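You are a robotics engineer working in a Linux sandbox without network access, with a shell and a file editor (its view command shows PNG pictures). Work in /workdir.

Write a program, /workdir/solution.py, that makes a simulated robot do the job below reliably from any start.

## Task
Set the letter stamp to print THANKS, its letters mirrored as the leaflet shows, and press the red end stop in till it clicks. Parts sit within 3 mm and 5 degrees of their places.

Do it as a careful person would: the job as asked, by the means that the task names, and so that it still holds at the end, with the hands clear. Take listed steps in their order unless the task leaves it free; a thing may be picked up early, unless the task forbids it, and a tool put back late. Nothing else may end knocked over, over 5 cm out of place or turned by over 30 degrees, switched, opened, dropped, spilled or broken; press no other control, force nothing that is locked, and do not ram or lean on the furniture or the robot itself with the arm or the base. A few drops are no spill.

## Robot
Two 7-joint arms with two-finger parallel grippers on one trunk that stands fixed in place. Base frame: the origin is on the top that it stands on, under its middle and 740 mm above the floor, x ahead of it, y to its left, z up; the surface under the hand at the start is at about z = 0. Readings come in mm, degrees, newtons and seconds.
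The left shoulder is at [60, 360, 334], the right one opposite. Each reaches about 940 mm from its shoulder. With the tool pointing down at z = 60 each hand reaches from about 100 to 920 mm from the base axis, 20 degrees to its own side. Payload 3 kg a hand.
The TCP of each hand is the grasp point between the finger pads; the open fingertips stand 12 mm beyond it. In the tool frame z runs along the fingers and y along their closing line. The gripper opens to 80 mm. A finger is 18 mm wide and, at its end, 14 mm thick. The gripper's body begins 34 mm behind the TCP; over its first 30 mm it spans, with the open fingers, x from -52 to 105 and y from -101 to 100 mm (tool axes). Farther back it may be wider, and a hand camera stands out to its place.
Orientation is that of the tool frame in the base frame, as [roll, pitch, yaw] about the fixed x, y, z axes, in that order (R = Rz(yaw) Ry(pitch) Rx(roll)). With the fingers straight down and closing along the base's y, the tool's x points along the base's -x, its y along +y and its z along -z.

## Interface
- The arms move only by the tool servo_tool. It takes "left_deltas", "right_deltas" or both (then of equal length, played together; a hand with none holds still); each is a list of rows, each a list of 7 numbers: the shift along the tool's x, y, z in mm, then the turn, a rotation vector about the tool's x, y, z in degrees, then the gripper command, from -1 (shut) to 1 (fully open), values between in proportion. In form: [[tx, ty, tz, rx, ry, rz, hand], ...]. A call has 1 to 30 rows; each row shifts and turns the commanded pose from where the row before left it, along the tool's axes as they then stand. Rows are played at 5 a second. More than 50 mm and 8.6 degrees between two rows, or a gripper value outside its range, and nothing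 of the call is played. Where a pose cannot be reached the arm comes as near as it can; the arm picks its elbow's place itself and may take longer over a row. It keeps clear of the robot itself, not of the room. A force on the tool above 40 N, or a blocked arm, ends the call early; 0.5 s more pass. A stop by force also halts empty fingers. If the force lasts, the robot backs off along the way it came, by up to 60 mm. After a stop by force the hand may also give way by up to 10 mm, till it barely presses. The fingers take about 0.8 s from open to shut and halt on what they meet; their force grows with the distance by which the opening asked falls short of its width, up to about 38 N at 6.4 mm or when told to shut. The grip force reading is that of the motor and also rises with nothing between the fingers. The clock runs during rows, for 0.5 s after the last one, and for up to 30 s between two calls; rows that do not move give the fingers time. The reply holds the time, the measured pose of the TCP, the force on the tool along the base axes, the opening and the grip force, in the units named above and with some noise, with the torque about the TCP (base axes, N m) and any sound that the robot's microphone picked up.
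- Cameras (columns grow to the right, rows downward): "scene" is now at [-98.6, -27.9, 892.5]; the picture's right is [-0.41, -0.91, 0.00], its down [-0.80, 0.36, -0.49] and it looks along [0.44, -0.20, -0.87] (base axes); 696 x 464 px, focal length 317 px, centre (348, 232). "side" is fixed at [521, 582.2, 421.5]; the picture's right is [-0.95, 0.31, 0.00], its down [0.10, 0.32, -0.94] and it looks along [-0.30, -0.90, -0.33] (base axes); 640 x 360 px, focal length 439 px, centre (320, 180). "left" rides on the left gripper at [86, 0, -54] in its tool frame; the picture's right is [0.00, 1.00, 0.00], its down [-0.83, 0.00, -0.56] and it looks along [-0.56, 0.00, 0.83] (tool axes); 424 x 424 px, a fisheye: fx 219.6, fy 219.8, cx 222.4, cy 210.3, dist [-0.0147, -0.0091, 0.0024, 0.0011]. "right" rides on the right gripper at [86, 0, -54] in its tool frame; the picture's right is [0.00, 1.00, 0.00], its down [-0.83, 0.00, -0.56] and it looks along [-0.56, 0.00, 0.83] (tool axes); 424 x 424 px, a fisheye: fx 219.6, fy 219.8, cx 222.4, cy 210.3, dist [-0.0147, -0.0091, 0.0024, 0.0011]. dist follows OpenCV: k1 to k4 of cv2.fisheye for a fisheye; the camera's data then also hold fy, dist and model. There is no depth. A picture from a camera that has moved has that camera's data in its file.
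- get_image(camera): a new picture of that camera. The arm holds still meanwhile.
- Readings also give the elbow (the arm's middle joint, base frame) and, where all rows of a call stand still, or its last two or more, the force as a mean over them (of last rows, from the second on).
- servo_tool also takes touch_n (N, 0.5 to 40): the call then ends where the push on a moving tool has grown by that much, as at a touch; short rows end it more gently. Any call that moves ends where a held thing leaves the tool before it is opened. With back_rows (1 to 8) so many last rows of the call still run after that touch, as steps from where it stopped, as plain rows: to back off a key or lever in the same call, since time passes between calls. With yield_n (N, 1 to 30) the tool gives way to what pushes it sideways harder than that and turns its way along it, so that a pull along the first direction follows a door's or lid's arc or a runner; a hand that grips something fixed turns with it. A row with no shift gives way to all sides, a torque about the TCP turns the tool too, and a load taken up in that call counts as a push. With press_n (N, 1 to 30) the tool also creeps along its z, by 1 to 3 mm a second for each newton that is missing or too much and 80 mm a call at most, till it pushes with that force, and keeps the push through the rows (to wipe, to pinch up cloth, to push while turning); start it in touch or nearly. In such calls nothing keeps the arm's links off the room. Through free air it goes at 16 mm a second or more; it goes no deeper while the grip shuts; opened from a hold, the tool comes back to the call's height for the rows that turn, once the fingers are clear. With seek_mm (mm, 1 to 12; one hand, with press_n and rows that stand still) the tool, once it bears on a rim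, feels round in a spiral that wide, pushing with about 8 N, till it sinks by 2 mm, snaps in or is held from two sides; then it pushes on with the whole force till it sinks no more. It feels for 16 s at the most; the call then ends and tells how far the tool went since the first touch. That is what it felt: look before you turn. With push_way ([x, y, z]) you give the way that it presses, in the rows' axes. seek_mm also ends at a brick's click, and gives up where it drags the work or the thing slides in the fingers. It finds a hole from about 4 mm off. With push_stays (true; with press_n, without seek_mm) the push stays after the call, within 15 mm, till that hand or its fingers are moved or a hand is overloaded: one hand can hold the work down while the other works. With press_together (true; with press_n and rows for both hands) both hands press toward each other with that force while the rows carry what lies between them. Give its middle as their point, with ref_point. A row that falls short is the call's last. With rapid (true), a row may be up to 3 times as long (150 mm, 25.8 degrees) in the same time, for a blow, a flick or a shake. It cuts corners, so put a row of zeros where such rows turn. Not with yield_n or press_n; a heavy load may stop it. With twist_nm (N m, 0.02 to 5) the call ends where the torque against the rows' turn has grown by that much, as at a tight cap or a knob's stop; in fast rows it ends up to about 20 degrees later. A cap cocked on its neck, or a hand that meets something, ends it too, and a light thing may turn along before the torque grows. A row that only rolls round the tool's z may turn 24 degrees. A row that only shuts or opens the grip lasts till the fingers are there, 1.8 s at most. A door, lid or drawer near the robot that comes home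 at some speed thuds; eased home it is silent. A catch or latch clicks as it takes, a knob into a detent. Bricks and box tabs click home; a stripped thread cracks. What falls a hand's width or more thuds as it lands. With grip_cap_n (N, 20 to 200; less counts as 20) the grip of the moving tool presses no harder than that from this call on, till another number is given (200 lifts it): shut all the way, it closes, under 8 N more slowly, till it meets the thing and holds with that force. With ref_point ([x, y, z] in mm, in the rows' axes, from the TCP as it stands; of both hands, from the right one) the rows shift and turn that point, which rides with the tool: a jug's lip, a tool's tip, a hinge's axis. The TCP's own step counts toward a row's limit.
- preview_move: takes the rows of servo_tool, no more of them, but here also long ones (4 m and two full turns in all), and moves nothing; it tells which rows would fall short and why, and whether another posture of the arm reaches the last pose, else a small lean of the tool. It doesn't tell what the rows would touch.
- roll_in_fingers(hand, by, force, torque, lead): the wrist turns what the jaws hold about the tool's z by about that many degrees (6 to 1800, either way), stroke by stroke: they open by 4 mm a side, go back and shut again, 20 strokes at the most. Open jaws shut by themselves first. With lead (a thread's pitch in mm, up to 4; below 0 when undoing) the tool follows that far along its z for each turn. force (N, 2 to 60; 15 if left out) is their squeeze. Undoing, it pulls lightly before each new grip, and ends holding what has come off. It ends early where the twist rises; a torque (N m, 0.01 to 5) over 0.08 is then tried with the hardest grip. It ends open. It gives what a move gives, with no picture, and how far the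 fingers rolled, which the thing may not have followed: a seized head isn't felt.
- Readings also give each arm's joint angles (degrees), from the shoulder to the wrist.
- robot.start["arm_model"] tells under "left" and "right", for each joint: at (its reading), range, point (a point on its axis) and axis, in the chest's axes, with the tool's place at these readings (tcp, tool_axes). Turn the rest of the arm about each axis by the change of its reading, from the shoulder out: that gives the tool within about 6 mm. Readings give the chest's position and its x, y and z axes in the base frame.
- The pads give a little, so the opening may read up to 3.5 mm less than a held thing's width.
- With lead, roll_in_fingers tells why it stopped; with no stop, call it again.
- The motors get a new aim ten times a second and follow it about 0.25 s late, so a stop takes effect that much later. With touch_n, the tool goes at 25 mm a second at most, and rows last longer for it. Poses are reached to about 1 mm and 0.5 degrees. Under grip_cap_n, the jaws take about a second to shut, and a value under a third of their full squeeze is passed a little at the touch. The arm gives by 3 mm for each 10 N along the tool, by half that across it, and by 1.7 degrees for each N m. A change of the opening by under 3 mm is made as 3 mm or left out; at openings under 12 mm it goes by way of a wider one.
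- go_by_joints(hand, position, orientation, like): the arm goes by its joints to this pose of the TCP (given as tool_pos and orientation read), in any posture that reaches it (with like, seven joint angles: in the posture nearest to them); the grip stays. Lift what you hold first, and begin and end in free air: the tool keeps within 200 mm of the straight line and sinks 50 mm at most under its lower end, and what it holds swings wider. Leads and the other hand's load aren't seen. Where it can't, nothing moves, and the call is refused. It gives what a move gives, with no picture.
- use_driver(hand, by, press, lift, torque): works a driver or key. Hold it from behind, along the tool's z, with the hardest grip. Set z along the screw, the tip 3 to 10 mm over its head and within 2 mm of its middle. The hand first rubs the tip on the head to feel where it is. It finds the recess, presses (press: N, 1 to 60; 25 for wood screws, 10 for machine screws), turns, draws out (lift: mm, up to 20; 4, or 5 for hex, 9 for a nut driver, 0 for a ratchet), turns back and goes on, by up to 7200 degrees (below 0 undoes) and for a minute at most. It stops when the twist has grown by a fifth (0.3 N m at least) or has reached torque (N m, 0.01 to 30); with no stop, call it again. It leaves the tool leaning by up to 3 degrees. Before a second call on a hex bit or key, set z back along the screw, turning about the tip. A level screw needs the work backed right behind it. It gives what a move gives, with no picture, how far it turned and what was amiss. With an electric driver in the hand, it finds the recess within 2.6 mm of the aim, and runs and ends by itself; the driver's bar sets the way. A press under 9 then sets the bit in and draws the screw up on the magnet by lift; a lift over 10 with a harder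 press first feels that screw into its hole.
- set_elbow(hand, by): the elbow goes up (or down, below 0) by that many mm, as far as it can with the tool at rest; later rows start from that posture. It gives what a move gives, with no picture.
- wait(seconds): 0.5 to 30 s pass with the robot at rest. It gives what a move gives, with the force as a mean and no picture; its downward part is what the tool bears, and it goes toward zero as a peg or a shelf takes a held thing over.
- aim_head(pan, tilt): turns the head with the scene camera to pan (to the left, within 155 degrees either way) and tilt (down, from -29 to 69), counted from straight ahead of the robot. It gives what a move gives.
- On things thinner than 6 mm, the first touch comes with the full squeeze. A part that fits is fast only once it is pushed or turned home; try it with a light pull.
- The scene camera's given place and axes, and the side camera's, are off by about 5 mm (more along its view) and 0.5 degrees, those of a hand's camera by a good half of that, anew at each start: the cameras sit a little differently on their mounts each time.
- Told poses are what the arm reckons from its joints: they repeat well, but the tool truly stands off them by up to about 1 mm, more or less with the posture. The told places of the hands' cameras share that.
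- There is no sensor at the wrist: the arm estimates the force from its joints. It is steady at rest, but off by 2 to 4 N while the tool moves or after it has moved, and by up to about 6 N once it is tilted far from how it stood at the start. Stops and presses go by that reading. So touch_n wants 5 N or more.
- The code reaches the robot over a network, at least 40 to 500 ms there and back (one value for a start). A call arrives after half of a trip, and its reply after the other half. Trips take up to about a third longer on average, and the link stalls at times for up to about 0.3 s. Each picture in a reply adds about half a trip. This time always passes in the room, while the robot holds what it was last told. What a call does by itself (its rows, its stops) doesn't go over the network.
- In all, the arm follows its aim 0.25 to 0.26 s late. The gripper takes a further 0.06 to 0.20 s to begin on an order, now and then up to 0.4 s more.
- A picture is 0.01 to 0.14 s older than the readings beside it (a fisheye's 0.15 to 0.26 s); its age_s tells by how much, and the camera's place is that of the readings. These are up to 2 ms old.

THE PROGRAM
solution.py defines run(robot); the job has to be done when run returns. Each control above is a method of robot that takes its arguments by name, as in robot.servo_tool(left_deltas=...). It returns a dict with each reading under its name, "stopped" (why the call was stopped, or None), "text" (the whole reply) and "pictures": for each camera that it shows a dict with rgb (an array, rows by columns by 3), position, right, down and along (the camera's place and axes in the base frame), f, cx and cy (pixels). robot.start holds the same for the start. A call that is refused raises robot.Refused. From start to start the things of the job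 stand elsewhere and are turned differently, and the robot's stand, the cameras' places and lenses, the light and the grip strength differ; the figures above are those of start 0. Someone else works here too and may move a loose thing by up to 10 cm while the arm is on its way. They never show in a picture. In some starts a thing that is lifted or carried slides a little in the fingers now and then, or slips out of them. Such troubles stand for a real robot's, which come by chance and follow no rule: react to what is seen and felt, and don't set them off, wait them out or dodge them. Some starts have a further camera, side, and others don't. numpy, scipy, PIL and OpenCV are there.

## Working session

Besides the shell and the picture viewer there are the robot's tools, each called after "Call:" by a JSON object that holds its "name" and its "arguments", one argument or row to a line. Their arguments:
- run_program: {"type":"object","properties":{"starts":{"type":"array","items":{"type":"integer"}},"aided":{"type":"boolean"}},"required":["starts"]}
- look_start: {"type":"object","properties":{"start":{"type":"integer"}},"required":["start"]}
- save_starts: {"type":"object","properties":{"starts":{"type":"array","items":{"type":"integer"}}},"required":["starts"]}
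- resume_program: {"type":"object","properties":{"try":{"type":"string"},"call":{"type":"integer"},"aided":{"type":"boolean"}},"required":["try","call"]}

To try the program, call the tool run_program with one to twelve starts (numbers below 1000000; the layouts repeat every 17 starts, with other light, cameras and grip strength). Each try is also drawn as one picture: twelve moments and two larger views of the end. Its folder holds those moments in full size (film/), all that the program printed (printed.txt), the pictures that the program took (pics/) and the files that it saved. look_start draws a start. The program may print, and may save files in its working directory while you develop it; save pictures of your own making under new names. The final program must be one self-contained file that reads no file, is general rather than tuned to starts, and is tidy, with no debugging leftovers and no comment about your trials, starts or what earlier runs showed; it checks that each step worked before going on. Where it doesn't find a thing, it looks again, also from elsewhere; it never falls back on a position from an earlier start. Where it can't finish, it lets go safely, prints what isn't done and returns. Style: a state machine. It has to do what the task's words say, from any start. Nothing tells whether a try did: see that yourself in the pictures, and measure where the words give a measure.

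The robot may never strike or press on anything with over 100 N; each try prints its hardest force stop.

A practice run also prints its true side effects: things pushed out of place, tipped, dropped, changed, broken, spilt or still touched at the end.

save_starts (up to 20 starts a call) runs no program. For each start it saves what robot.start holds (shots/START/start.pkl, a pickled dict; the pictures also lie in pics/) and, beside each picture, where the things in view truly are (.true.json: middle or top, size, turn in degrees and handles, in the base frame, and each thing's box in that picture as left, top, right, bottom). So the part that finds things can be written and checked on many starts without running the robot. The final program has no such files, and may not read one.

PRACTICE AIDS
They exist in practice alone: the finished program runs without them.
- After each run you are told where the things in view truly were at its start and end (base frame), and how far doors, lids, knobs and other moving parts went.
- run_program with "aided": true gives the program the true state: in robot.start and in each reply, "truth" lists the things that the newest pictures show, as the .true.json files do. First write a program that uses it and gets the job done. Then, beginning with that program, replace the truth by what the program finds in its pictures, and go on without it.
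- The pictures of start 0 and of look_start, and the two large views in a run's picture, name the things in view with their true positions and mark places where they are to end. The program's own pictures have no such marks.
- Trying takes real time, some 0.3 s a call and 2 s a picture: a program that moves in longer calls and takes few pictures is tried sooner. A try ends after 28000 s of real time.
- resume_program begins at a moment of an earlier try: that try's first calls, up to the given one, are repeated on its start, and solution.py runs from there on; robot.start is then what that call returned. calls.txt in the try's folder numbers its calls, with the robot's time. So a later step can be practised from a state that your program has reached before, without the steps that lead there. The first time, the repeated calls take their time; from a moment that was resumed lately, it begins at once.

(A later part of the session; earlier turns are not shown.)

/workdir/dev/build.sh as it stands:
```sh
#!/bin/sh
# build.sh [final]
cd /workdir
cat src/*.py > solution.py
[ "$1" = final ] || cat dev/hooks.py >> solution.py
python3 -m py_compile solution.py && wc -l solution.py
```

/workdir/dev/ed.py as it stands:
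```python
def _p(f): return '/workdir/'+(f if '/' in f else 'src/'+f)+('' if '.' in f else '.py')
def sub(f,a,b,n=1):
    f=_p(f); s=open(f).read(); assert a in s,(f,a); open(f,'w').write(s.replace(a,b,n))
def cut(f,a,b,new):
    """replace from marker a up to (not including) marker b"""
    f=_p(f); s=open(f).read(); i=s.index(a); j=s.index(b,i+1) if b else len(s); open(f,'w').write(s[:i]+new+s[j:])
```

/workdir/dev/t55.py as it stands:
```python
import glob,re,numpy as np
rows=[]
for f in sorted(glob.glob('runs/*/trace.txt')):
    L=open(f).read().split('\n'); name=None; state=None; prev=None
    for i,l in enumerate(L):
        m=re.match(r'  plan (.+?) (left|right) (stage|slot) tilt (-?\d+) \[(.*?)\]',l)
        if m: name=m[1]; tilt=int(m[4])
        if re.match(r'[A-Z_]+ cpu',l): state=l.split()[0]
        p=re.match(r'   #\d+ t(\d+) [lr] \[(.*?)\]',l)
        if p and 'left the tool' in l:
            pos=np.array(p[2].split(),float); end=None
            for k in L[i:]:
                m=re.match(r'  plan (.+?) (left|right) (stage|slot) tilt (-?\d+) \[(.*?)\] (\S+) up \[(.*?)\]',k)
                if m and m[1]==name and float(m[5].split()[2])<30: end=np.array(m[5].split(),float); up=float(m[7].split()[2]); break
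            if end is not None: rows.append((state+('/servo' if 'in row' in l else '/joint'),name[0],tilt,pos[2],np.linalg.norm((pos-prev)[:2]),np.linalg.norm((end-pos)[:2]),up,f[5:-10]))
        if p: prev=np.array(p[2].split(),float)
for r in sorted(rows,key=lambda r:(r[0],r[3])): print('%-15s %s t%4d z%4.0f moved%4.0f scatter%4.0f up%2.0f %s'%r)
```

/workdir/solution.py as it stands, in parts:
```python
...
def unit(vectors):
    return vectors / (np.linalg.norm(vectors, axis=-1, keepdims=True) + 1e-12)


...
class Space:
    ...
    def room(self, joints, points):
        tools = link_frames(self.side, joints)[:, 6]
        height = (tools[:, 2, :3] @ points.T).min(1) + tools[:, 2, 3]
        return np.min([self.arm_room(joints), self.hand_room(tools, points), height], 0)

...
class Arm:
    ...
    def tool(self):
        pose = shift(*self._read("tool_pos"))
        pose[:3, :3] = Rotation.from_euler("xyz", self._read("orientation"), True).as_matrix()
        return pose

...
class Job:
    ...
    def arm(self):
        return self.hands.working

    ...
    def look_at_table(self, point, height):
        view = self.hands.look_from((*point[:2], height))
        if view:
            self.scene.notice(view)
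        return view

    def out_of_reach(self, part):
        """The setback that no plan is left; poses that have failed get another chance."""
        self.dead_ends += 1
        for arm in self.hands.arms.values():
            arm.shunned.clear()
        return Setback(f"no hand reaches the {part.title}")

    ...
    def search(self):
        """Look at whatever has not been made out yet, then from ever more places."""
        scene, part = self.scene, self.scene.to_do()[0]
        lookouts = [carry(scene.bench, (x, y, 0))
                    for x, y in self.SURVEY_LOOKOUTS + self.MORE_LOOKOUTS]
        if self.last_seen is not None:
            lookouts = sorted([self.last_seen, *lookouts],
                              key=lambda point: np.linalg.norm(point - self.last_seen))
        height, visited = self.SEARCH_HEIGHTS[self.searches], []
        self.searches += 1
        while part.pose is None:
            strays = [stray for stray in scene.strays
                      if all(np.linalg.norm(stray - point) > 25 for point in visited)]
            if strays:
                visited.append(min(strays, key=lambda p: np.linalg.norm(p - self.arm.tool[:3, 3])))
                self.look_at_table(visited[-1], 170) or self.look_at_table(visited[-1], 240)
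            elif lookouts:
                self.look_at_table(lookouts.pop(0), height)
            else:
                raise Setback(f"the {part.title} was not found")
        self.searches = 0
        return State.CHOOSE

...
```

Call:
{"name": "run_program", "arguments": {
  "starts": [316,409,503,571,630,649,510,537]
}}

```text
start 316: the program ran to its end; ended at 882 s after 463 calls; force stops 0; side effects: none; picture: runs/030_start316/film.png
truly, at the start (base frame, mm): letter t block middle [161.0, -576.0, 15.0], turned -126.0 degrees; letter h block middle [444.0, -475.0, 15.0], turned -37.0 degrees; letter a block middle [418.0, -612.0, 15.0], turned 117.0 degrees; letter n block middle [355.0, -218.0, 15.0], turned -58.0 degrees; letter k block middle [439.0, -364.0, 15.0], turned 73.0 degrees; letter s block middle [219.0, -476.0, 15.0], turned 47.0 degrees; end stop middle [217.0, -340.0, 8.0], turned 40.0 degrees; gold diamond middle [410.0, -87.0, 13.0], turned -96.0 degrees; gold diamond middle [410.0, -2.0, 13.0], turned -111.0 degrees; sample mosaic middle [567.0, 148.0, 68.0], turned -90.0 degrees; beige diamond middle [335.0, -87.0, 8.0], turned -83.0 degrees; gold diamond middle [335.0, -2.0, 13.0], turned -101.0 degrees; letter r block middle [265.0, -677.0, 15.0], turned -86.0 degrees; letter e block middle [335.0, -262.0, 15.0], turned -96.0 degrees; black diamond middle [260.0, -87.0, 17.0], turned -88.0 degrees; stamp leaflet middle [607.0, -441.0, 133.0], turned -93.0 degrees
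truly, at the end (base frame, mm): letter t block middle [326.0, -539.0, 79.0], turned -90.0 degrees; letter h block middle [326.0, -517.0, 79.0], turned -90.0 degrees; letter a block middle [325.0, -492.0, 79.0], turned -90.0 degrees; letter n block middle [325.0, -467.0, 79.0], turned -90.0 degrees; letter k block middle [325.0, -443.0, 79.0], turned -90.0 degrees; letter s block middle [325.0, -422.0, 79.0], turned -89.0 degrees; end stop middle [325.0, -403.0, 71.0], turned 90.0 degrees
The letter T is in the slot.
CARRY: the right arm was stopped: stopped (right hand): the held thing left the tool; the commanded pose is now the measured one
CARRY: the right arm was stopped: stopped (right hand): the held thing left the tool; the commanded pose is now the measured one
GRIP: the fingers missed the letter H
The letter H is in the slot.
The letter A is in the slot.
The letter N is in the slot.
The letter K is in the slot.
CARRY: the right arm was stopped: stopped (right hand): the held thing left the tool; the commanded pose is now the measured one
GRIP: the right arm was stopped: stopped in row 4 (right hand): the held thing left the tool; the commanded pose is now the measured one
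The letter S is in the slot.
The end stop is in the slot.
Done: the stamp is set to THANKS and its end stop has clicked.

start 409: the program ran to its end; ended at 559 s after 341 calls; force stops 0; side effects: none; picture: runs/030_start409/film.png
truly, at the start (base frame, mm): letter t block middle [228.0, -47.0, 15.0], turned -57.0 degrees; letter h block middle [364.0, -178.0, 15.0], turned 53.0 degrees; letter a block middle [393.0, -290.0, 15.0], turned 151.0 degrees; letter n block middle [151.0, -219.0, 15.0], turned 151.0 degrees; letter k block middle [288.0, -384.0, 15.0], turned 23.0 degrees; letter s block middle [129.0, -26.0, 15.0], turned 39.0 degrees; end stop middle [128.0, -147.0, 8.0], turned -29.0 degrees; stamp leaflet middle [537.0, -108.0, 133.0], turned -91.0 degrees; letter r block middle [215.0, -427.0, 15.0], turned -86.0 degrees; stamp holder middle [275.0, -222.0, 41.0], turned -90.0 degrees; letter e block middle [285.0, -12.0, 15.0], turned -96.0 degrees; gold diamond middle [360.0, 163.0, 13.0], turned -96.0 degrees
truly, at the end (base frame, mm): letter t block middle [275.0, -289.0, 79.0], turned -90.0 degrees; letter h block middle [275.0, -267.0, 79.0], turned 90.0 degrees; letter a block middle [275.0, -242.0, 79.0], turned -90.0 degrees; letter n block middle [275.0, -217.0, 79.0], turned -90.0 degrees; letter k block middle [275.0, -193.0, 79.0], turned -90.0 degrees; letter s block middle [275.0, -173.0, 79.0], turned -90.0 degrees; end stop middle [275.0, -153.0, 71.0], turned 90.0 degrees
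CARRY: the left arm was stopped: stopped (left hand): the held thing left the tool; the commanded pose is now the measured one
The letter T is in the slot.
The letter H is in the slot.
The letter A is in the slot.
The letter N is in the slot.
GRIP: the fingers missed the letter K
The letter K is in the slot.
The letter S is in the slot.
The end stop is in the slot.
Done: the stamp is set to THANKS and its end stop has clicked.

start 503: the program ran to its end; ended at 894 s after 519 calls; force stops 0; side effects: none; picture: runs/030_start503/film.png
truly, at the start (base frame, mm): letter t block middle [161.0, -576.0, 15.0], turned -126.0 degrees; letter h block middle [444.0, -475.0, 15.0], turned -37.0 degrees; letter a block middle [418.0, -612.0, 15.0], turned 117.0 degrees; letter n block middle [355.0, -218.0, 15.0], turned -58.0 degrees; letter k block middle [439.0, -364.0, 15.0], turned 73.0 degrees; letter s block middle [219.0, -476.0, 15.0], turned 47.0 degrees; end stop middle [217.0, -340.0, 8.0], turned 40.0 degrees; gold diamond middle [410.0, -87.0, 13.0], turned -96.0 degrees; gold diamond middle [410.0, -2.0, 13.0], turned -111.0 degrees; letter r block middle [265.0, -677.0, 15.0], turned -86.0 degrees; sample mosaic middle [567.0, 148.0, 68.0], turned -90.0 degrees; beige diamond middle [335.0, -87.0, 8.0], turned -83.0 degrees; gold diamond middle [335.0, -2.0, 13.0], turned -101.0 degrees; letter e block middle [335.0, -262.0, 15.0], turned -96.0 degrees; black diamond middle [260.0, -87.0, 17.0], turned -88.0 degrees; black diamond middle [260.0, -2.0, 17.0], turned -97.0 degrees
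truly, at the end (base frame, mm): letter t block middle [326.0, -539.0, 79.0], turned -90.0 degrees; letter h block middle [326.0, -517.0, 79.0], turned -90.0 degrees; letter a block middle [326.0, -492.0, 79.0], turned -90.0 degrees; letter n block middle [326.0, -467.0, 79.0], turned -90.0 degrees; letter k block middle [326.0, -443.0, 79.0], turned -90.0 degrees; letter s block middle [326.0, -421.0, 79.0], turned -90.0 degrees; end stop middle [326.0, -403.0, 71.0], turned 90.0 degrees
The letter T is in the slot.
The letter H is in the slot.
CARRY: the right arm was stopped: stopped (right hand): the held thing left the tool; the commanded pose is now the measured one
GRIP: the fingers missed the letter A
The letter A is in the slot.
The letter N is in the slot.
CARRY: the left arm was stopped: stopped (left hand): the held thing left the tool; the commanded pose is now the measured one
CARRY: the left arm was stopped: stopped (left hand): the held thing left the tool; the commanded pose is now the measured one
CARRY: the left arm was stopped: stopped (left hand): the held thing left the tool; the commanded pose is now the measured one
The letter K is in the slot.
The letter S is in the slot.
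The end stop is in the slot.
Done: the stamp is set to THANKS and its end stop has clicked.

start 571: the program ran to its end; ended at 563 s after 357 calls; force stops 0; side effects: none; picture: runs/030_start571/film.png
truly, at the start (base frame, mm): letter t block middle [161.0, -576.0, 15.0], turned -126.0 degrees; letter h block middle [444.0, -475.0, 15.0], turned -37.0 degrees; letter a block middle [418.0, -612.0, 15.0], turned 117.0 degrees; letter n block middle [355.0, -218.0, 15.0], turned -58.0 degrees; letter k block middle [439.0, -364.0, 15.0], turned 73.0 degrees; letter s block middle [219.0, -476.0, 15.0], turned 47.0 degrees; end stop middle [217.0, -340.0, 8.0], turned 40.0 degrees; letter r block middle [265.0, -677.0, 15.0], turned -86.0 degrees; gold diamond middle [410.0, -87.0, 13.0], turned -96.0 degrees; gold diamond middle [410.0, -2.0, 13.0], turned -111.0 degrees; sample mosaic middle [567.0, 148.0, 68.0], turned -90.0 degrees; beige diamond middle [335.0, -87.0, 8.0], turned -83.0 degrees; gold diamond middle [335.0, -2.0, 13.0], turned -101.0 degrees
truly, at the end (base frame, mm): letter t block middle [326.0, -539.0, 79.0], turned -90.0 degrees; letter h block middle [326.0, -517.0, 79.0], turned -90.0 degrees; letter a block middle [325.0, -492.0, 79.0], turned -90.0 degrees; letter n block middle [325.0, -466.0, 79.0], turned -90.0 degrees; letter k block middle [326.0, -443.0, 79.0], turned -90.0 degrees; letter s block middle [326.0, -422.0, 79.0], turned -90.0 degrees; end stop middle [326.0, -403.0, 71.0], turned 90.0 degrees
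The letter T is in the slot.
The letter H is in the slot.
The letter A is in the slot.
The letter N is in the slot.
CARRY: the right arm was stopped: stopped (right hand): the held thing left the tool; the commanded pose is now the measured one
The letter K is in the slot.
The letter S is in the slot.
The end stop is in the slot.
Done: the stamp is set to THANKS and its end stop has clicked.

start 630: the program ran to its end; ended at 604 s after 379 calls; force stops 0; side effects: none; picture: runs/030_start630/film.png
truly, at the start (base frame, mm): letter t block middle [228.0, -47.0, 15.0], turned -57.0 degrees; letter h block middle [364.0, -178.0, 15.0], turned 53.0 degrees; letter a block middle [393.0, -290.0, 15.0], turned 151.0 degrees; letter n block middle [151.0, -219.0, 15.0], turned 151.0 degrees; letter k block middle [288.0, -384.0, 15.0], turned 23.0 degrees; letter s block middle [129.0, -26.0, 15.0], turned 39.0 degrees; end stop middle [128.0, -147.0, 8.0], turned -29.0 degrees; stamp leaflet middle [537.0, -108.0, 133.0], turned -91.0 degrees; letter r block middle [215.0, -427.0, 15.0], turned -86.0 degrees; stamp holder middle [275.0, -222.0, 41.0], turned -90.0 degrees; letter e block middle [285.0, -12.0, 15.0], turned -96.0 degrees; gold diamond middle [360.0, 163.0, 13.0], turned -96.0 degrees
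truly, at the end (base frame, mm): letter t block middle [276.0, -290.0, 79.0], turned -90.0 degrees; letter h block middle [276.0, -268.0, 79.0], turned -90.0 degrees; letter a block middle [276.0, -242.0, 79.0], turned -90.0 degrees; letter n block middle [275.0, -217.0, 79.0], turned 90.0 degrees; letter k block middle [275.0, -193.0, 79.0], turned -90.0 degrees; letter s block middle [276.0, -173.0, 79.0], turned -90.0 degrees; end stop middle [275.0, -153.0, 71.0], turned 89.0 degrees
The letter T is in the slot.
CARRY: the left arm was stopped: stopped (left hand): the held thing left the tool; the commanded pose is now the measured one
The letter H is in the slot.
The letter A is in the slot.
CARRY: the left arm was stopped: stopped (left hand): the held thing left the tool; the commanded pose is now the measured one
GRIP: the right arm was stopped: stopped in row 9 (right hand): the arm was blocked (arm near the robot's body); the commanded pose is now the measured one
The letter N is in the slot.
The letter K is in the slot.
The letter S is in the slot.
GRIP: the fingers missed the end stop
The end stop is in the slot.
Done: the stamp is set to THANKS and its end stop has clicked.

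start 649: the program ran to its end; ended at 620 s after 337 calls; force stops 0; side effects: none; picture: runs/030_start649/film.png
truly, at the start (base frame, mm): letter t block middle [205.0, -116.0, 15.0], turned 6.0 degrees; letter h block middle [221.0, -392.0, 15.0], turned 176.0 degrees; letter a block middle [433.0, -240.0, 15.0], turned -32.0 degrees; letter n block middle [278.0, 72.0, 15.0], turned -161.0 degrees; letter k block middle [315.0, -375.0, 15.0], turned 116.0 degrees; letter s block middle [145.0, -244.0, 15.0], turned -48.0 degrees; end stop middle [429.0, -136.0, 8.0], turned 127.0 degrees; stamp leaflet middle [600.0, -240.0, 133.0], turned -92.0 degrees; letter r block middle [265.0, -377.0, 15.0], turned -86.0 degrees; stamp holder middle [325.0, -172.0, 41.0], turned -90.0 degrees; letter e block middle [335.0, 38.0, 15.0], turned -96.0 degrees
truly, at the end (base frame, mm): letter t block middle [324.0, -239.0, 79.0], turned -90.0 degrees; letter h block middle [324.0, -217.0, 79.0], turned 90.0 degrees; letter a block middle [325.0, -192.0, 79.0], turned -90.0 degrees; letter n block middle [324.0, -167.0, 79.0], turned 90.0 degrees; letter k block middle [324.0, -143.0, 79.0], turned -90.0 degrees; letter s block middle [325.0, -123.0, 79.0], turned -90.0 degrees; end stop middle [325.0, -103.0, 71.0], turned 88.0 degrees
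The letter T is in the slot.
GRIP: the fingers missed the letter H
CARRY: the right arm was stopped: stopped (right hand): the held thing left the tool; the commanded pose is now the measured one
The letter H is in the slot.
The letter A is in the slot.
The letter N is in the slot.
The letter K is in the slot.
The letter S is in the slot.
The end stop is in the slot.
Done: the stamp is set to THANKS and its end stop has clicked.

start 510: the program ran to its end; ended at 358 s after 248 calls; force stops 0; side effects: none; picture: runs/030_start510/film.png
truly, at the start (base frame, mm): letter t block middle [189.0, -255.0, 15.0], turned -29.0 degrees; letter h block middle [254.0, -324.0, 15.0], turned -157.0 degrees; letter a block middle [427.0, -137.0, 15.0], turned -96.0 degrees; letter n block middle [414.0, -225.0, 15.0], turned 54.0 degrees; letter k block middle [340.0, -370.0, 15.0], turned 7.0 degrees; letter s block middle [410.0, -317.0, 15.0], turned 27.0 degrees; end stop middle [393.0, 58.0, 8.0], turned 105.0 degrees; stamp leaflet middle [605.0, -103.0, 133.0], turned -90.0 degrees; letter r block middle [265.0, -377.0, 15.0], turned -86.0 degrees; stamp holder middle [325.0, -172.0, 41.0], turned -90.0 degrees; letter e block middle [335.0, 38.0, 15.0], turned -96.0 degrees; gold diamond middle [410.0, 213.0, 13.0], turned -96.0 degrees
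truly, at the end (base frame, mm): letter t block middle [326.0, -239.0, 79.0], turned -90.0 degrees; letter h block middle [326.0, -217.0, 79.0], turned -90.0 degrees; letter a block middle [326.0, -192.0, 79.0], turned -90.0 degrees; letter n block middle [326.0, -167.0, 79.0], turned 90.0 degrees; letter k block middle [326.0, -143.0, 79.0], turned -90.0 degrees; letter s block middle [326.0, -122.0, 79.0], turned -90.0 degrees; end stop middle [326.0, -103.0, 71.0], turned 90.0 degrees
The letter T is in the slot.
The letter H is in the slot.
The letter A is in the slot.
The letter N is in the slot.
The letter K is in the slot.
The letter S is in the slot.
The end stop is in the slot.
Done: the stamp is set to THANKS and its end stop has clicked.

start 537: the program ran to its end; ended at 568 s after 346 calls; force stops 0; side effects: none; picture: runs/030_start537/film.png
truly, at the start (base frame, mm): letter t block middle [160.0, -576.0, 15.0], turned -126.0 degrees; letter h block middle [444.0, -475.0, 15.0], turned -37.0 degrees; letter a block middle [418.0, -612.0, 15.0], turned 117.0 degrees; letter n block middle [355.0, -218.0, 15.0], turned -58.0 degrees; letter k block middle [438.0, -364.0, 15.0], turned 73.0 degrees; letter s block middle [219.0, -476.0, 15.0], turned 47.0 degrees; end stop middle [217.0, -341.0, 8.0], turned 40.0 degrees; sample mosaic middle [567.0, 148.0, 68.0], turned -90.0 degrees; gold diamond middle [410.0, -87.0, 13.0], turned -96.0 degrees; gold diamond middle [410.0, -2.0, 13.0], turned -111.0 degrees; letter r block middle [265.0, -677.0, 15.0], turned -86.0 degrees; gold diamond middle [335.0, -2.0, 13.0], turned -101.0 degrees; beige diamond middle [335.0, -87.0, 8.0], turned -83.0 degrees; black diamond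 middle [260.0, -87.0, 17.0], turned -88.0 degrees; black diamond middle [260.0, -2.0, 17.0], turned -97.0 degrees; letter e block middle [335.0, -262.0, 15.0], turned -96.0 degrees
truly, at the end (base frame, mm): letter t block middle [326.0, -539.0, 79.0], turned -90.0 degrees; letter h block middle [326.0, -517.0, 79.0], turned -90.0 degrees; letter a block middle [326.0, -492.0, 79.0], turned -90.0 degrees; letter n block middle [326.0, -466.0, 79.0], turned -90.0 degrees; letter k block middle [326.0, -443.0, 79.0], turned -90.0 degrees; letter s block middle [325.0, -422.0, 79.0], turned -90.0 degrees; end stop middle [325.0, -403.0, 71.0], turned 90.0 degrees
The letter T is in the slot.
The letter H is in the slot.
The letter A is in the slot.
The letter N is in the slot.
CARRY: the left arm was stopped: stopped (left hand): the held thing left the tool; the commanded pose is now the measured one
The letter K is in the slot.
The letter S is in the slot.
The end stop is in the slot.
Done: the stamp is set to THANKS and its end stop has clicked.
```

```bash
cd /workdir && cp -r src dev/src_v11; python3 dev/t55.py | grep 030_; grep -c STRAYED runs/030_*/trace.txt | tr '\n' ' '; echo; grep -h -c DEVIATION runs/030_*/trace.txt | tr '\n' ' '; echo; grep -h -c REFUSED runs/030_*/trace.txt | tr '\n' ' '; echo; awk '/^CARRY/{c=1;next} /^[A-Z_]+ cpu/{c=0} c&&/STRAYED|DEVIATION|REFUSED/{print FILENAME, $0}' runs/030_*/trace.txt | cut -c1-170; grep -n -B12 -A12 'near the robot' runs/030_start630/trace.txt | grep -v refine | cut -c1-220 | head -40
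```

```text
CARRY/joint     K t -18 z  63 moved  27 scatter  22 up 0 030_start503
CARRY/joint     K t -18 z  70 moved  63 scatter  60 up 0 030_start537
CARRY/joint     H t  20 z  70 moved  15 scatter  56 up 0 030_start630
CARRY/joint     N t  30 z  74 moved  22 scatter  43 up 0 030_start630
CARRY/joint     H t -32 z  75 moved  20 scatter  94 up 0 030_start316
CARRY/joint     K t  48 z  80 moved   0 scatter 162 up 0 030_start503
CARRY/joint     K t  24 z  85 moved  54 scatter  96 up-1 030_start503
CARRY/joint     H t  12 z  92 moved  14 scatter  41 up 0 030_start316
CARRY/joint     T t   0 z 112 moved  50 scatter  82 up-1 030_start409
CARRY/joint     K t  36 z 118 moved  31 scatter  50 up 0 030_start571
CARRY/joint     A t   0 z 175 moved  22 scatter 127 up 0 030_start503
CARRY/joint     H t  40 z 189 moved  45 scatter 121 up 0 030_start649
CARRY/joint     S t  24 z 219 moved  27 scatter  58 up 0 030_start316
GRIP/servo      S t -32 z  62 moved   1 scatter   5 up 0 030_start316
runs/030_start316/trace.txt:3 runs/030_start409/trace.txt:0 runs/030_start503/trace.txt:3 runs/030_start510/trace.txt:1 runs/030_start537/trace.txt:5 runs/030_start571/trace.txt:1 runs/030_start630/trace.txt:5 runs/030_start649/trace.txt:3 
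36 6 28 2 18 23 10 10 
2 0 0 0 1 0 1 2 
runs/030_start316/trace.txt    DEVIATION 3 [ 25.  59. -85. 158.  75.  95. -11.]
runs/030_start316/trace.txt    DEVIATION 3 [ 32.  59. -87. 155.  72.  97. -10.]
runs/030_start316/trace.txt    DEVIATION 3 [ 46.  59. -91. 148.  67. 100.  -7.]
runs/030_start316/trace.txt    DEVIATION 21 [ 53.  34. -76. 139.  35.  75.  19.]
runs/030_start316/trace.txt    DEVIATION 7 [ 49.   3. -77. 134. -26.  82.  -4.]
runs/030_start316/trace.txt    DEVIATION 6 [-45.   8. -32. 162.  57.  50. -37.]
runs/030_start316/trace.txt    DEVIATION 3 [  4.  -4. -58. 153. -64.   4.  50.]
runs/030_start316/trace.txt    REFUSED go_by_joints it found no way there; nothing moved
runs/030_start316/trace.txt    STRAYED [   8.   25.  -71.  152. -144.  -24.   55.]
runs/030_start316/trace.txt    DEVIATION 3 [  -1.  -67. -115.  161.  -53.   52.   36.]
runs/030_start316/trace.txt    DEVIATION 11 [ 19.  -3.  -8. 166.  48.  32.  31.]
runs/030_start316/trace.txt    STRAYED [ 19.  -3.  -8. 166.  48.  32.  31.]
runs/030_start316/trace.txt    DEVIATION 4 [-43.   3.  32. 161. -20.  25. -11.]
runs/030_start316/trace.txt    DEVIATION 4 [-59. -10.  52. 164.  14.  32.  -3.]
runs/030_start316/trace.txt    DEVIATION 6 [-89. -82.  83. 168.  84.  95.  13.]
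runs/030_start316/trace.txt    DEVIATION 4 [ -58.   16.   34.  156.  144.  -23. -173.]
runs/030_start316/trace.txt    DEVIATION 4 [ -57.   17.   29.  154.  147.  -24. -179.]
runs/030_start316/trace.txt    DEVIATION 4 [ -57.   17.   23.  152.  149.  -24. -185.]
runs/030_start316/trace.txt    DEVIATION 4 [ -56.   17.   18.  150.  151.  -24. -191.]
runs/030_start316/trace.txt    REFUSED go_by_joints it found no way there; nothing moved
runs/030_start316/trace.txt    STRAYED [-90. -55.  76. 167.  74.  82.  13.]
runs/030_start316/trace.txt    DEVIATION 34 [-90. -55.  76. 167.  74.  82.  13.]
runs/030_start316/trace.txt    DEVIATION 3 [  28.   43.  -81.  163.   77.   75. -185.]
runs/030_start316/trace.txt    DEVIATION 3 [  23.   45.  -80.  164.   81.   80. -139.]
runs/030_start316/trace.txt    DEVIATION 3 [ 80.  71. -80. 167.  67.  70. -73.]
runs/030_start316/trace.txt    DEVIATION 3 [ 74.  65. -97. 161.  77. 105.   3.]
runs/030_start409/trace.txt    DEVIATION 3 [ 56.  14.  13. 135.  -5.  35.   3.]
runs/030_start503/trace.txt    DEVIATION 4 [ 32.  54. -87. 155.  70.  92.  -8.]
runs/030_start503/trace.txt    DEVIATION 7 [-17.  -1.  -8. 158.  13.  33.  26.]
runs/030_start503/trace.txt    DEVIATION 10 [-59.  -3.  30. 162.  45.  19. -89.]
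runs/030_start503/trace.txt    STRAYED [-59.  -3.  30. 162.  45.  19. -89.]
runs/030_start503/trace.txt    DEVIATION 4 [ -69.  -31.   51.  165.   60.   41. -126.]
runs/030_start503/trace.txt    DEVIATION 24 [ -89.  -60.   82.  168.   76.   63. -165.]
runs/030_start503/trace.txt    DEVIATION 3 [ 23.  41. -53. 134.  37.  39. -79.]
runs/030_start503/trace.txt    DEVIATION 4 [ 29.  51. -58. 132.   3.  46. -61.]
runs/030_start503/trace.txt    DEVIATION 3 [  22.   26.  -59.  143.   28.   43. -103.]
runs/030_start503/trace.txt    DEVIATION 3 [  53.   42.  -84.  146.   40.   60. -121.]
runs/030_start503/trace.txt    DEVIATION 8 [65. 49.  3. 91. -6. 26. 19.]
runs/030_start503/trace.txt    DEVIATION 12 [ 27.  49.  44. 107.   1.  44. -59.]
runs/030_start503/trace.txt    DEVIATION 16 [ 43.  39.  30. 114.  19.  19.  19.]
runs/030_start503/trace.txt    DEVIATION 5 [  22.   24.  -64.  157. -142.  -22.   89.]
runs/030_start503/trace.txt    DEVIATION 3 [  15.   24.  -61.  155. -145.  -23.   93.]
runs/030_start503/trace.txt    DEVIATION 4 [   7.   24.  -57.  152. -148.  -24.   97.]
runs/030_start503/trace.txt    DEVIATION 4 [  -0.   24.  -53.  150. -151.  -24.  101.]
runs/030_start503/trace.txt    DEVIATION 16 [  2.  -2. -42. 170. -57.  42. -15.]
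runs/030_start503/trace.txt    STRAYED [  2.  -2. -42. 170. -57.  42. -15.]
runs/030_start537/trace.txt    DEVIATION 3 [ 18.  59. -83. 161.  77.  93. -13.]
runs/030_start537/trace.txt    DEVIATION 18 [  5.   0. -29. 158.  15.  31.  25.]
runs/030_start537/trace.txt    STRAYED [  5.   0. -29. 158.  15.  31.  25.]
runs/030_start537/trace.txt    DEVIATION 3 [-20. -11.  -9. 163.  15.  33.  34.]
runs/030_start537/trace.txt    DEVIATION 12 [-61.  -3.  32. 162.  45.  20. -89.]
runs/030_start537/trace.txt    STRAYED [-61.  -3.  32. 162.  45.  20. -89.]
runs/030_start537/trace.txt    DEVIATION 3 [ -69.  -31.   51.  165.   59.   40. -126.]
runs/030_start537/trace.txt    DEVIATION 5 [ -89.  -59.   82.  168.   75.   61. -165.]
runs/030_start537/trace.txt    DEVIATION 5 [  21.   24.  -64.  158. -143.  -22.   89.]
runs/030_start537/trace.txt    DEVIATION 4 [  14.   24.  -60.  155. -146.  -22.   93.]
runs/030_start537/trace.txt    DEVIATION 4 [   7.   24.  -58.  153. -147.  -23.   95.]
runs/030_start537/trace.txt    DEVIATION 4 [   0.   25.  -54.  150. -150.  -24.   99.]
runs/030_start537/trace.txt    REFUSED go_by_joints it found no way there; nothing moved
runs/030_start537/trace.txt    STRAYED [  83.   64. -103.  160.   73.   95.   14.]
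runs/030_start571/trace.txt    DEVIATION 3 [ 24.  54. -84. 158.  73.  91. -10.]
runs/030_start571/trace.txt    DEVIATION 3 [ 42.  56. -90. 153.  68.  96.  -7.]
runs/030_start571/trace.txt    DEVIATION 3 [  75.   55.  -93.  153.   52.   68. -111.]
runs/030_start571/trace.txt    DEVIATION 4 [-55. -54.  98. 162.  65.  82. -24.]
runs/030_start571/trace.txt    DEVIATION 3 [-69. -57.  95. 161.  68.  88. -18.]
runs/030_start571/trace.txt    DEVIATION 4 [-83. -60.  91. 161.  70.  93. -12.]
runs/030_start571/trace.txt    DEVIATION 7 [-97. -59.  83. 162.  68.  98.  -7.]
runs/030_start571/trace.txt    DEVIATION 3 [  16.   53.   71.   88.  -77.   42. -149.]
runs/030_start571/trace.txt    DEVIATION 4 [  22.   24.  -65.  158. -143.  -22.   89.]
runs/030_start571/trace.txt    DEVIATION 4 [   8.   25.  -58.  153. -147.  -24.   95.]
runs/030_start571/trace.txt    DEVIATION 3 [   1.   25.  -54.  150. -150.  -24.   99.]
runs/030_start571/trace.txt    DEVIATION 17 [ -4.  -1. -36. 169. -53.  43. -15.]
runs/030_start571/trace.txt    STRAYED [ -4.  -1. -36. 169. -53.  43. -15.]
runs/030_start630/trace.txt    DEVIATION 3 [-19.  61.  56. 151. -36.  -1.  77.]
runs/030_start630/trace.txt    DEVIATION 11 [-16.  58.  61. 155.  -1. -11.  89.]
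runs/030_start630/trace.txt    STRAYED [-16.  58.  61. 155.  -1. -11.  89.]
runs/030_start630/trace.txt    DEVIATION 10 [-24.  51.  72. 159.   0.  -6.  95.]
runs/030_start630/trace.txt    STRAYED [-24.  51.  72. 159.   0.  -6.  95.]
runs/030_start630/trace.txt    DEVIATION 3 [  8.  35.  59. 152.  26.  -8.  91.]
runs/030_start630/trace.txt    REFUSED go_by_joints it found no way there; nothing moved
runs/030_start630/trace.txt    STRAYED [ 19.  18.  43. 139.  -8.  77.  11.]
runs/030_start630/trace.txt    DEVIATION 4 [  23.   71.   61.   84.  -98.   37. -177.]
runs/030_start649/trace.txt    REFUSED go_by_joints it found no way there; nothing moved
runs/030_start649/trace.txt    STRAYED [ -14.  -34.   77.  162. -111.    6.   34.]
runs/030_start649/trace.txt    REFUSED go_by_joints it found no way there; nothing moved
runs/030_start649/trace.txt    STRAYED [  -7.  -50.   90.  162. -143.  -16.   49.]
runs/030_start649/trace.txt    DEVIATION 10 [  29.  -38.   43.  168. -108.   17.    6.]
runs/030_start649/trace.txt    DEVIATION 4 [  -3.   19.   55.  148.   -7.   14. -165.]
370-CHOOSE cpu53
371-  plan N right stage tilt -32 [196.1 -82.1  13. ] -90 up [0. 1. 0.] -> [195.8 -80.2  19.8] 48
372-APPROACH cpu55
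373-   #191 t296 l [487.9  55.8 418.4] rel[-278.4  212.6  418.4] h136 t-7 gap45.1 F[-0.5  1.9 -1.7] q[28, -11, 8, 120, -2, 64, -7]  
374-   #192 t299 l [425.8 359.6 709.1] rel[-582.2  150.5  709.1] h180 t-15 gap45.1 F[-1.4  0.  -0.2] q[0, -30, 0, 95, 0, 100, 0]  
375-   #193 t300 r [ 424.9 -360.3  708.1] rel[137.7 149.6 708.1] h180 t-15 gap36.0 F[ 1.1 -1.7  0.8] q[0, -30, 0, 95, 0, 100, 0]  
376-   #194 t303 r [503.4 -52.4 627.1] rel[-170.2  228.1  627.1] h-78 t86 gap36.0 F[-2.7 -0.3  1.8] q[-16, -36, 49, 123, -64, 43, -78]  
377-   #195 t305 r [240.8 -82.9  91.4] rel[-139.7  -34.5   91.4] h180 t-32 gap36.0 F[-0.5 -1.   1.5] q[-34, -44, 100, 150, -129, -15, -155]  
378-   #196 t306 r [241.  -82.3  91.2] rel[-140.3  -34.3   91.2] h180 t-32 gap36.0 F[-0.6 -1.2  1.6] q[-34, -44, 100, 150, -128, -16, -155]  
379-   look 28 (call 197)
380-GRIP cpu55
381-   #198 t308 r [191.5 -83.6  61.7] rel[-139.   -83.8   61.7] h180 t-32 gap36.0 F[-0.9 -1.3  0.7] q[-28, -48, 106, 152, -123, -16, -149]  
382:   #199 t311 r [191.9 -83.8  31.8] rel[-138.8  -83.4   31.8] h180 t-32 gap36.0 F[ 0.1 -0.9  0.2] q[-35, -46, 114, 151, -121, -10, -150]  STOP stopped in row 9 (right hand): the arm was blocked (arm near the robot's b
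383:  SETBACK the right arm was stopped: stopped in row 9 (right hand): the arm was blocked (arm near the robot's body); the commanded pose is now the measured one
384-RECOVER cpu55
385-   #200 t313 r [191.2 -83.1  82.5] rel[-139.5  -84.1   82.5] h180 t-32 gap36.0 F[-0.6 -0.7 -1.2] q[-24, -49, 101, 152, -126, -20, -148]  
386-CHOOSE cpu55
387-  plan N right stage tilt -32 [197. -83.  13.] -91 up [0. 1. 0.] -> [195.8 -80.2  19.8] 48
388-APPROACH cpu58
389-   #201 t316 r [191.4 -82.7  82.3] rel[-139.9  -83.9   82.3] h180 t-32 gap36.0 F[-0.4 -0.9 -1. ] q[-24, -49, 101, 152, -126, -20, -148]  
390-   #202 t318 r [242.1 -83.6  92.5] rel[-139.   -33.2   92.5] h180 t-32 gap36.0 F[-1.5 -1.7 -0.1] q[-34, -43, 100, 150, -129, -15, -155]  
391-   #203 t318 r [241.9 -83.6  92.4] rel[-139.   -33.4   92.4] h180 t-32 gap36.0 F[-1.5 -1.8 -0.1] q[-34, -43, 100, 150, -129, -15, -154]  
392-   look 29 (call 204)
393-GRIP cpu58
394-   #205 t321 r [191.9 -83.2  61.7] rel[-139.4  -83.4   61.7] h180 t-32 gap36.0 F[ 1.5 -0.6  1.5] q[-28, -48, 106, 151, -124, -16, -148]  
395-   #206 t324 r [191.5 -82.5  16.7] rel[-140.1  -83.8   16.7] h180 t-32 gap36.0 F[-0.5 -0.9  0.8] q[-39, -44, 118, 152, -113, -6, -159]  
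```

```bash
cd /workdir && for s in 316 409 503 630 649; do echo "== $s"; awk '/  plan /{p=$0} /SETBACK the fingers missed/{print p; print prev; f=1} f&&/  plan /{print "  next:" $0; f=0} /^   #/{prev=$0}' runs/030_start$s/trace.txt | cut -c1-170; done
```

```text
== 316
  plan H right stage tilt 20 [ 270.1 -605.    13. ] 166 up [0. 1. 0.] -> [ 185.2 -592.9   25.8] 20
   #116 t221 r [ 270.1 -604.7   25.7] rel[132.7 -54.9  25.7] h75 t20 gap0.0 F[-1.6  2.   0.1] q[-13, 19, -34, 155, 56, 34, 4]  
  next:  plan H right stage tilt 20 [ 270.4 -603.5   13. ] 165 up [0. 1. 0.] -> [ 185.2 -592.9   25.8] 20
== 409
  plan K left stage tilt 10 [ 288.4 -384.    12. ] 22 up [0. 0. 1.] -> [194.4 -82.   24.9] 10
   #213 t341 l [ 288.4 -382.6   25.6] rel[160.8  14.   25.6] h-67 t10 gap0.0 F[2.1 1.4 1. ] q[43, 75, 48, 68, -62, 52, -149]  
  next:  plan K left stage tilt 10 [ 288.9 -383.3   12. ] 23 up [0. 0. 1.] -> [194.4 -82.   24.9] 10
== 503
  plan A left stage tilt 15 [ 325.7 -407.5   87. ] -90 up [0. 0. 1.] -> [ 228.3 -230.5   15.9] 15
   #98 t161 l [ 325.9 -406.4   90.9] rel[-65.9   0.2  90.9] h-90 t15 gap0.0 F[-0.6 -2.1  3.1] q[47, 67, 39, 64, -39, 47, -185]  
  next:  plan A right stage tilt 30 [ 490.3 -448.8   13. ] -164 up [-1.  0.  0.] -> [ 404.8 -651.3   25.5] 30
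== 630
  plan end stop left slot tilt -10 [ 123.8 -144.8    8. ] 151 up [-1.  0.  0.] -> [ 275.1 -145.5   83.7] 80
   #319 t511 l [ 116.6 -141.    15.8] rel[ -80.7 -158.5   15.8] h151 t-10 gap0.0 F[ 0.8  1.  -0.3] q[52, 34, 26, 131, -65, 23, 106]  
  next:  plan end stop left slot tilt -10 [ 123.6 -144.7    8. ] 151 up [-1.  0.  0.] -> [ 275.1 -145.5   83.7] 80
== 649
  plan H left stage tilt 30 [ 222.4 -392.6   12. ] 176 up [0. 0. 1.] -> [ 207.6 -153.    24.5] 30
   #51 t86 l [ 224.  -390.9   24.9] rel[ 219.4 -101.7   24.9] h-154 t30 gap0.0 F[0.  0.8 0.9] q[57, 67, 25, 67, 10, 47, 86]  
  next:  plan H left stage tilt 30 [ 222.  -392.1   12. ] 176 up [0. 0. 1.] -> [ 207.6 -153.    24.5] 30
```

```bash
cd /workdir && grep -n -B14 -A22 'fingers missed' runs/030_start409/trace.txt | grep -v refine | cut -c1-190; ls runs/030_start409/pics | wc -l
```

```text
370-  inslot N [-0.7 -0.2 -0.5][-0.7  0.   0.6]
371-CHOOSE cpu52
372-  plan K left stage tilt 10 [ 288.4 -384.    12. ] 22 up [0. 0. 1.] -> [194.4 -82.   24.9] 10
373-APPROACH cpu57
374-   #206 t329 l [ 275.  -216.1  137.9] rel[ -5.6  -0.1 137.9] h90 t12 gap33.2 F[-0.9  1.3 -2. ] q[45, 35, 30, 101, -24, 62, -5]  
375-   DEVIATION 4 [  40.   37.   50.   71.  -58.   57. -124.]
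376-   #207 t332 l [ 337.5 -392.1  459.2] rel[170.1  63.1 459.2] h-40 t39 gap33.2 F[ 2.3 -1.1 -1.3] q[41, 36, 46, 71, -55, 56, -125]  
377-   #208 t334 l [ 288.5 -383.1  124.7] rel[161.3  14.1 124.7] h-67 t10 gap33.2 F[1.9 0.5 0.3] q[39, 66, 54, 72, -59, 59, -149]  
378-   #209 t335 l [ 288.7 -383.1  125.1] rel[161.3  14.3 125.1] h-67 t10 gap33.2 F[1.8 0.8 0.1] q[39, 66, 54, 72, -59, 59, -149]  
379-   look 28 (call 210)
380-GRIP cpu57
381-   #211 t337 l [ 288.6 -382.    69.5] rel[160.2  14.2  69.5] h-67 t10 gap33.2 F[2.  0.6 0.1] q[41, 70, 51, 71, -61, 55, -148]  
382-   #212 t340 l [ 288.4 -382.6   25.6] rel[160.8  14.   25.6] h-67 t10 gap33.2 F[2.1 1.3 0.9] q[43, 75, 48, 68, -62, 52, -149]  
383-   #213 t341 l [ 288.4 -382.6   25.6] rel[160.8  14.   25.6] h-67 t10 gap0.0 F[2.1 1.4 1. ] q[43, 75, 48, 68, -62, 52, -149]  
384:  SETBACK the fingers missed the letter K
385-RECOVER cpu57
386-   #214 t345 l [ 288.8 -382.4  125.1] rel[160.6  14.4 125.1] h-67 t10 gap0.0 F[ 2.3  0.8 -0.6] q[39, 66, 54, 72, -59, 59, -149]  
387-CHOOSE cpu57
388-  plan K left stage tilt 10 [ 288.9 -383.3   12. ] 23 up [0. 0. 1.] -> [194.4 -82.   24.9] 10
389-APPROACH cpu62
390-   #215 t351 l [ 288.6 -382.1  125.1] rel[160.3  14.2 125.1] h-67 t10 gap33.0 F[ 2.2  1.  -0.9] q[39, 66, 54, 72, -59, 59, -149]  
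391-   #216 t352 l [ 288.5 -382.1  124.8] rel[160.3  14.1 124.8] h-67 t10 gap33.0 F[ 2.   1.6 -0.7] q[40, 65, 53, 72, -57, 58, -150]  
392-   #217 t353 l [ 288.6 -382.1  125.1] rel[160.3  14.2 125.1] h-67 t10 gap33.0 F[ 1.9  1.6 -0.6] q[40, 65, 53, 72, -58, 58, -150]  
393-   look 29 (call 218)
394-CHOOSE cpu62
395-SEARCH cpu62
396-   #219 t358 l [ 462.7 -334.   309. ] rel[111.6 188.1 309. ] h85 t-10 gap33.0 F[ 3.2 -1.1 -0.5] q[45, 46, 27, 60, -23, 65, -24]  
397-   #220 t361 l [ 281.5 -350.6   95.3] rel[128.9   7.   95.3] h-180 t15 gap33.0 F[ 2.3  0.1 -0.2] q[59, 57, 17, 67, 0, 63, 69]  
398-   #221 t362 l [ 281.7 -350.7   95.7] rel[129.    7.2  95.7] h-180 t15 gap33.0 F[ 2.3  0.2 -0.2] q[59, 57, 17, 67, 0, 63, 69]  
399-   look 30 (call 222)
400-  known {'K': (211.0, -345.0, 12.0, 23), 'S': (129.0, -26.0, 12.0, 38), 'E': (285.0, -12.0, 12.0, -95), 'R': (215.0, -427.0, 12.0, -86), 'end stop': (124.0, -145.0, 8.0, 150)} strays [ar
401-CHOOSE cpu63
402-  plan K left stage tilt -18 [ 210.8 -344.6   12. ] 23 up [0. 0. 1.] -> [ 193.6 -162.1   24.8] -18
403-APPROACH cpu66
404-   #223 t366 l [ 281.6 -350.6   95.6] rel[128.9   7.1  95.6] h-180 t15 gap42.0 F[ 2.4  0.3 -0.1] q[59, 57, 17, 67, 0, 63, 69]  
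405-   #224 t370 l [ 307.  -386.1  380.9] rel[164.3  32.6 380.9] h37 t-7 gap42.0 F[ 3.   0.6 -1.9] q[37, 44, 54, 70, -41, 63, -52]  
406-   #225 t372 l [ 211.9 -344.3  124.5] rel[122.8 -62.7 124.5] h8 t-18 gap42.0 F[1.2 1.2 0.6] q[32, 70, 64, 79, -45, 66, -78]  
104
```

```bash
cd /workdir && python3 - <<'EOF'
exec(open('/workdir/dev/ed.py').read())
sub('80_job','''                visited.append(min(strays, key=lambda p: np.linalg.norm(p - self.arm.tool[:3, 3])))
                self.look_at_table(visited[-1], 170) or self.look_at_table(visited[-1], 240)
''','''                visited.append(min(strays, key=lambda p: np.linalg.norm(p - self.arm.tool[:3, 3])))
                self.look_closely(visited[-1])
''')
sub('80_job','''    def out_of_reach(self, part):''','''    def look_closely(self, point):
        """Look at a point of the table from above, or from beside it where there is no room."""
        inward = unit(self.scene.bench[:3, 3] - point)
        for aside, height in ((0, 170), (0, 240), (70, 170), (70, 240)):
            if self.look_at_table(point + aside * inward, height):
                break

    def out_of_reach(self, part):''')
EOF
dev/build.sh final; awk 'length>100' solution.py; sed -n '/^class Router/,/^# ------.*pictures/p' solution.py
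```

```text
2160 solution.py
class Router:
    """Finds postures from a start to a goal with free straight joint moves between them."""

    LIFTS = (0, 12, 25, 40, 60, 85)
    LEAN_BACK = np.array([0, -1, 0, 0, 0, 0, 0])  # raises the hand

    def __init__(self, space, start, goal, points, margin):
        self.space, self.points, self.margin = space, points, margin
        self.start, self.goal = self.ends = np.array([start, goal])
        self.room_at_ends = space.room(self.ends, points)

    def clear(self, joints):
        """Which postures keep the margin, or near a tighter end as much of it as they can."""
        away = np.linalg.norm(joints[:, None] - self.ends, axis=2)
        needed = np.minimum(self.margin, (self.room_at_ends - 1.5 + 0.3 * away).min(1))
        return self.space.room(joints, self.points) >= needed

    @staticmethod
    def steps(a, b):
        return np.linspace(a, b, int(np.abs(np.subtract(b, a)) @ SWEEP / 14) + 2)

    def free(self, a, b):
        steps = self.steps(a, b)
        return all(self.clear(steps[k::4]).all() for k in range(min(4, len(steps))))

    def _stops(self, share):
        """Clear postures at a share of the way, at various heights, each after its height."""
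        side, guide = self.space.side, self.start + share * (self.goal - self.start)
        tool = link_frames(side, guide)[6]
        tool[:3, 3] = [1 - share, share] @ link_frames(side, self.ends)[:, 6, :3, 3]
        joints = np.array([posture_near(side, shift(z=lift) @ tool, guide) for lift in self.LIFTS]
                          + [guide + lean * self.LEAN_BACK for lean in (0, 3, 6)])
        joints = joints[self.clear(joints) & (np.abs(joints - guide).max(1) < 35)]
        return zip(link_frames(side, joints)[:, 6, 2, 3], joints)

    def lowest(self):
        """A fairly straight way that rises no higher than it has to, or None."""
        if self.room_at_ends.min() < 2:
            return None
        ways = [(0, [self.start])]
        for stops in [*map(self._stops, span(0, 1, 0.25)), [(0, self.goal)]]:
            longer = (next(((cost + height, way + [joints]) for cost, way in ways
                            if self.free(way[-1], joints)), None) for height, joints in stops)
            ways = sorted(filter(None, longer), key=lambda option: option[0])
        for _, way in ways:
            return [joints for joints in way[1:-1]
                    if np.abs(joints - self.ends).max(1).min() > 2] + [self.goal]
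        return None

    def shortest(self):
        """A way in few moves, or None."""
        start, goal = self.ends
        if self.free(start, goal):
            return [goal]
        for lean in (2, 4, 7, 11, 16):
            middle = (start + goal) / 2 + lean * self.LEAN_BACK
            if self.free(start, middle) and self.free(middle, goal):
                return [middle, goal]
        path = self._search()
        if path is None:
            return None
        short = [0]
        while short[-1] < len(path) - 1:
            here = short[-1]
            short.append(next(k for k in range(len(path) - 1, here, -1)
                              if k == here + 1 or self.free(path[here], path[k])))
        return [path[k] for k in short[1:]]

    def _grow(self, tree, aim):
        """Add a branch that leads toward a posture as far as is free; tells if it got there."""
        tips = np.array([branch[-1] for branch in tree])
        branch = tree[((tips - aim) ** 2 @ SWEEP).argmin()]
        steps = self.steps(branch[-1], aim)
        for k in range(1, len(steps), 10):
            clear = self.clear(steps[k:k + 10])
            if not clear.all():
                last = (k + clear.argmin() - 1) * 3 // 4
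                tree += [branch + [steps[last]]] * int(last > 1)
                return False
        tree.append(branch + [aim])
        return True

    def _search(self):
        """Grow a tree of postures from each end, toward ever bolder detours, till they meet."""
        random = np.random.default_rng(0)
        trees = [[[self.start]], [[self.goal]]]
        for attempt in range(1500):
            grown, other = sorted(trees, key=len, reverse=attempt % 6 == 5)
            if random.random() < 0.3:
                aim = grown[random.integers(len(grown))][-1] + random.normal(0, 100, 7) / SWEEP
            else:
                aim = (self.start + random.random() * (self.goal - self.start)
                       + random.normal(12 * self.LEAN_BACK, min(70, 5 + attempt / 4)))
            size = len(grown)
            self._grow(grown, np.clip(aim, JOINT_LOW + 6, JOINT_HIGH - 6))
            if len(grown) > size and self._grow(other, grown[-1][-1]):
                return trees[0][-1] + trees[1][-1][-2::-1]
        return None


# ---------------------------------------------------------------- pictures
```

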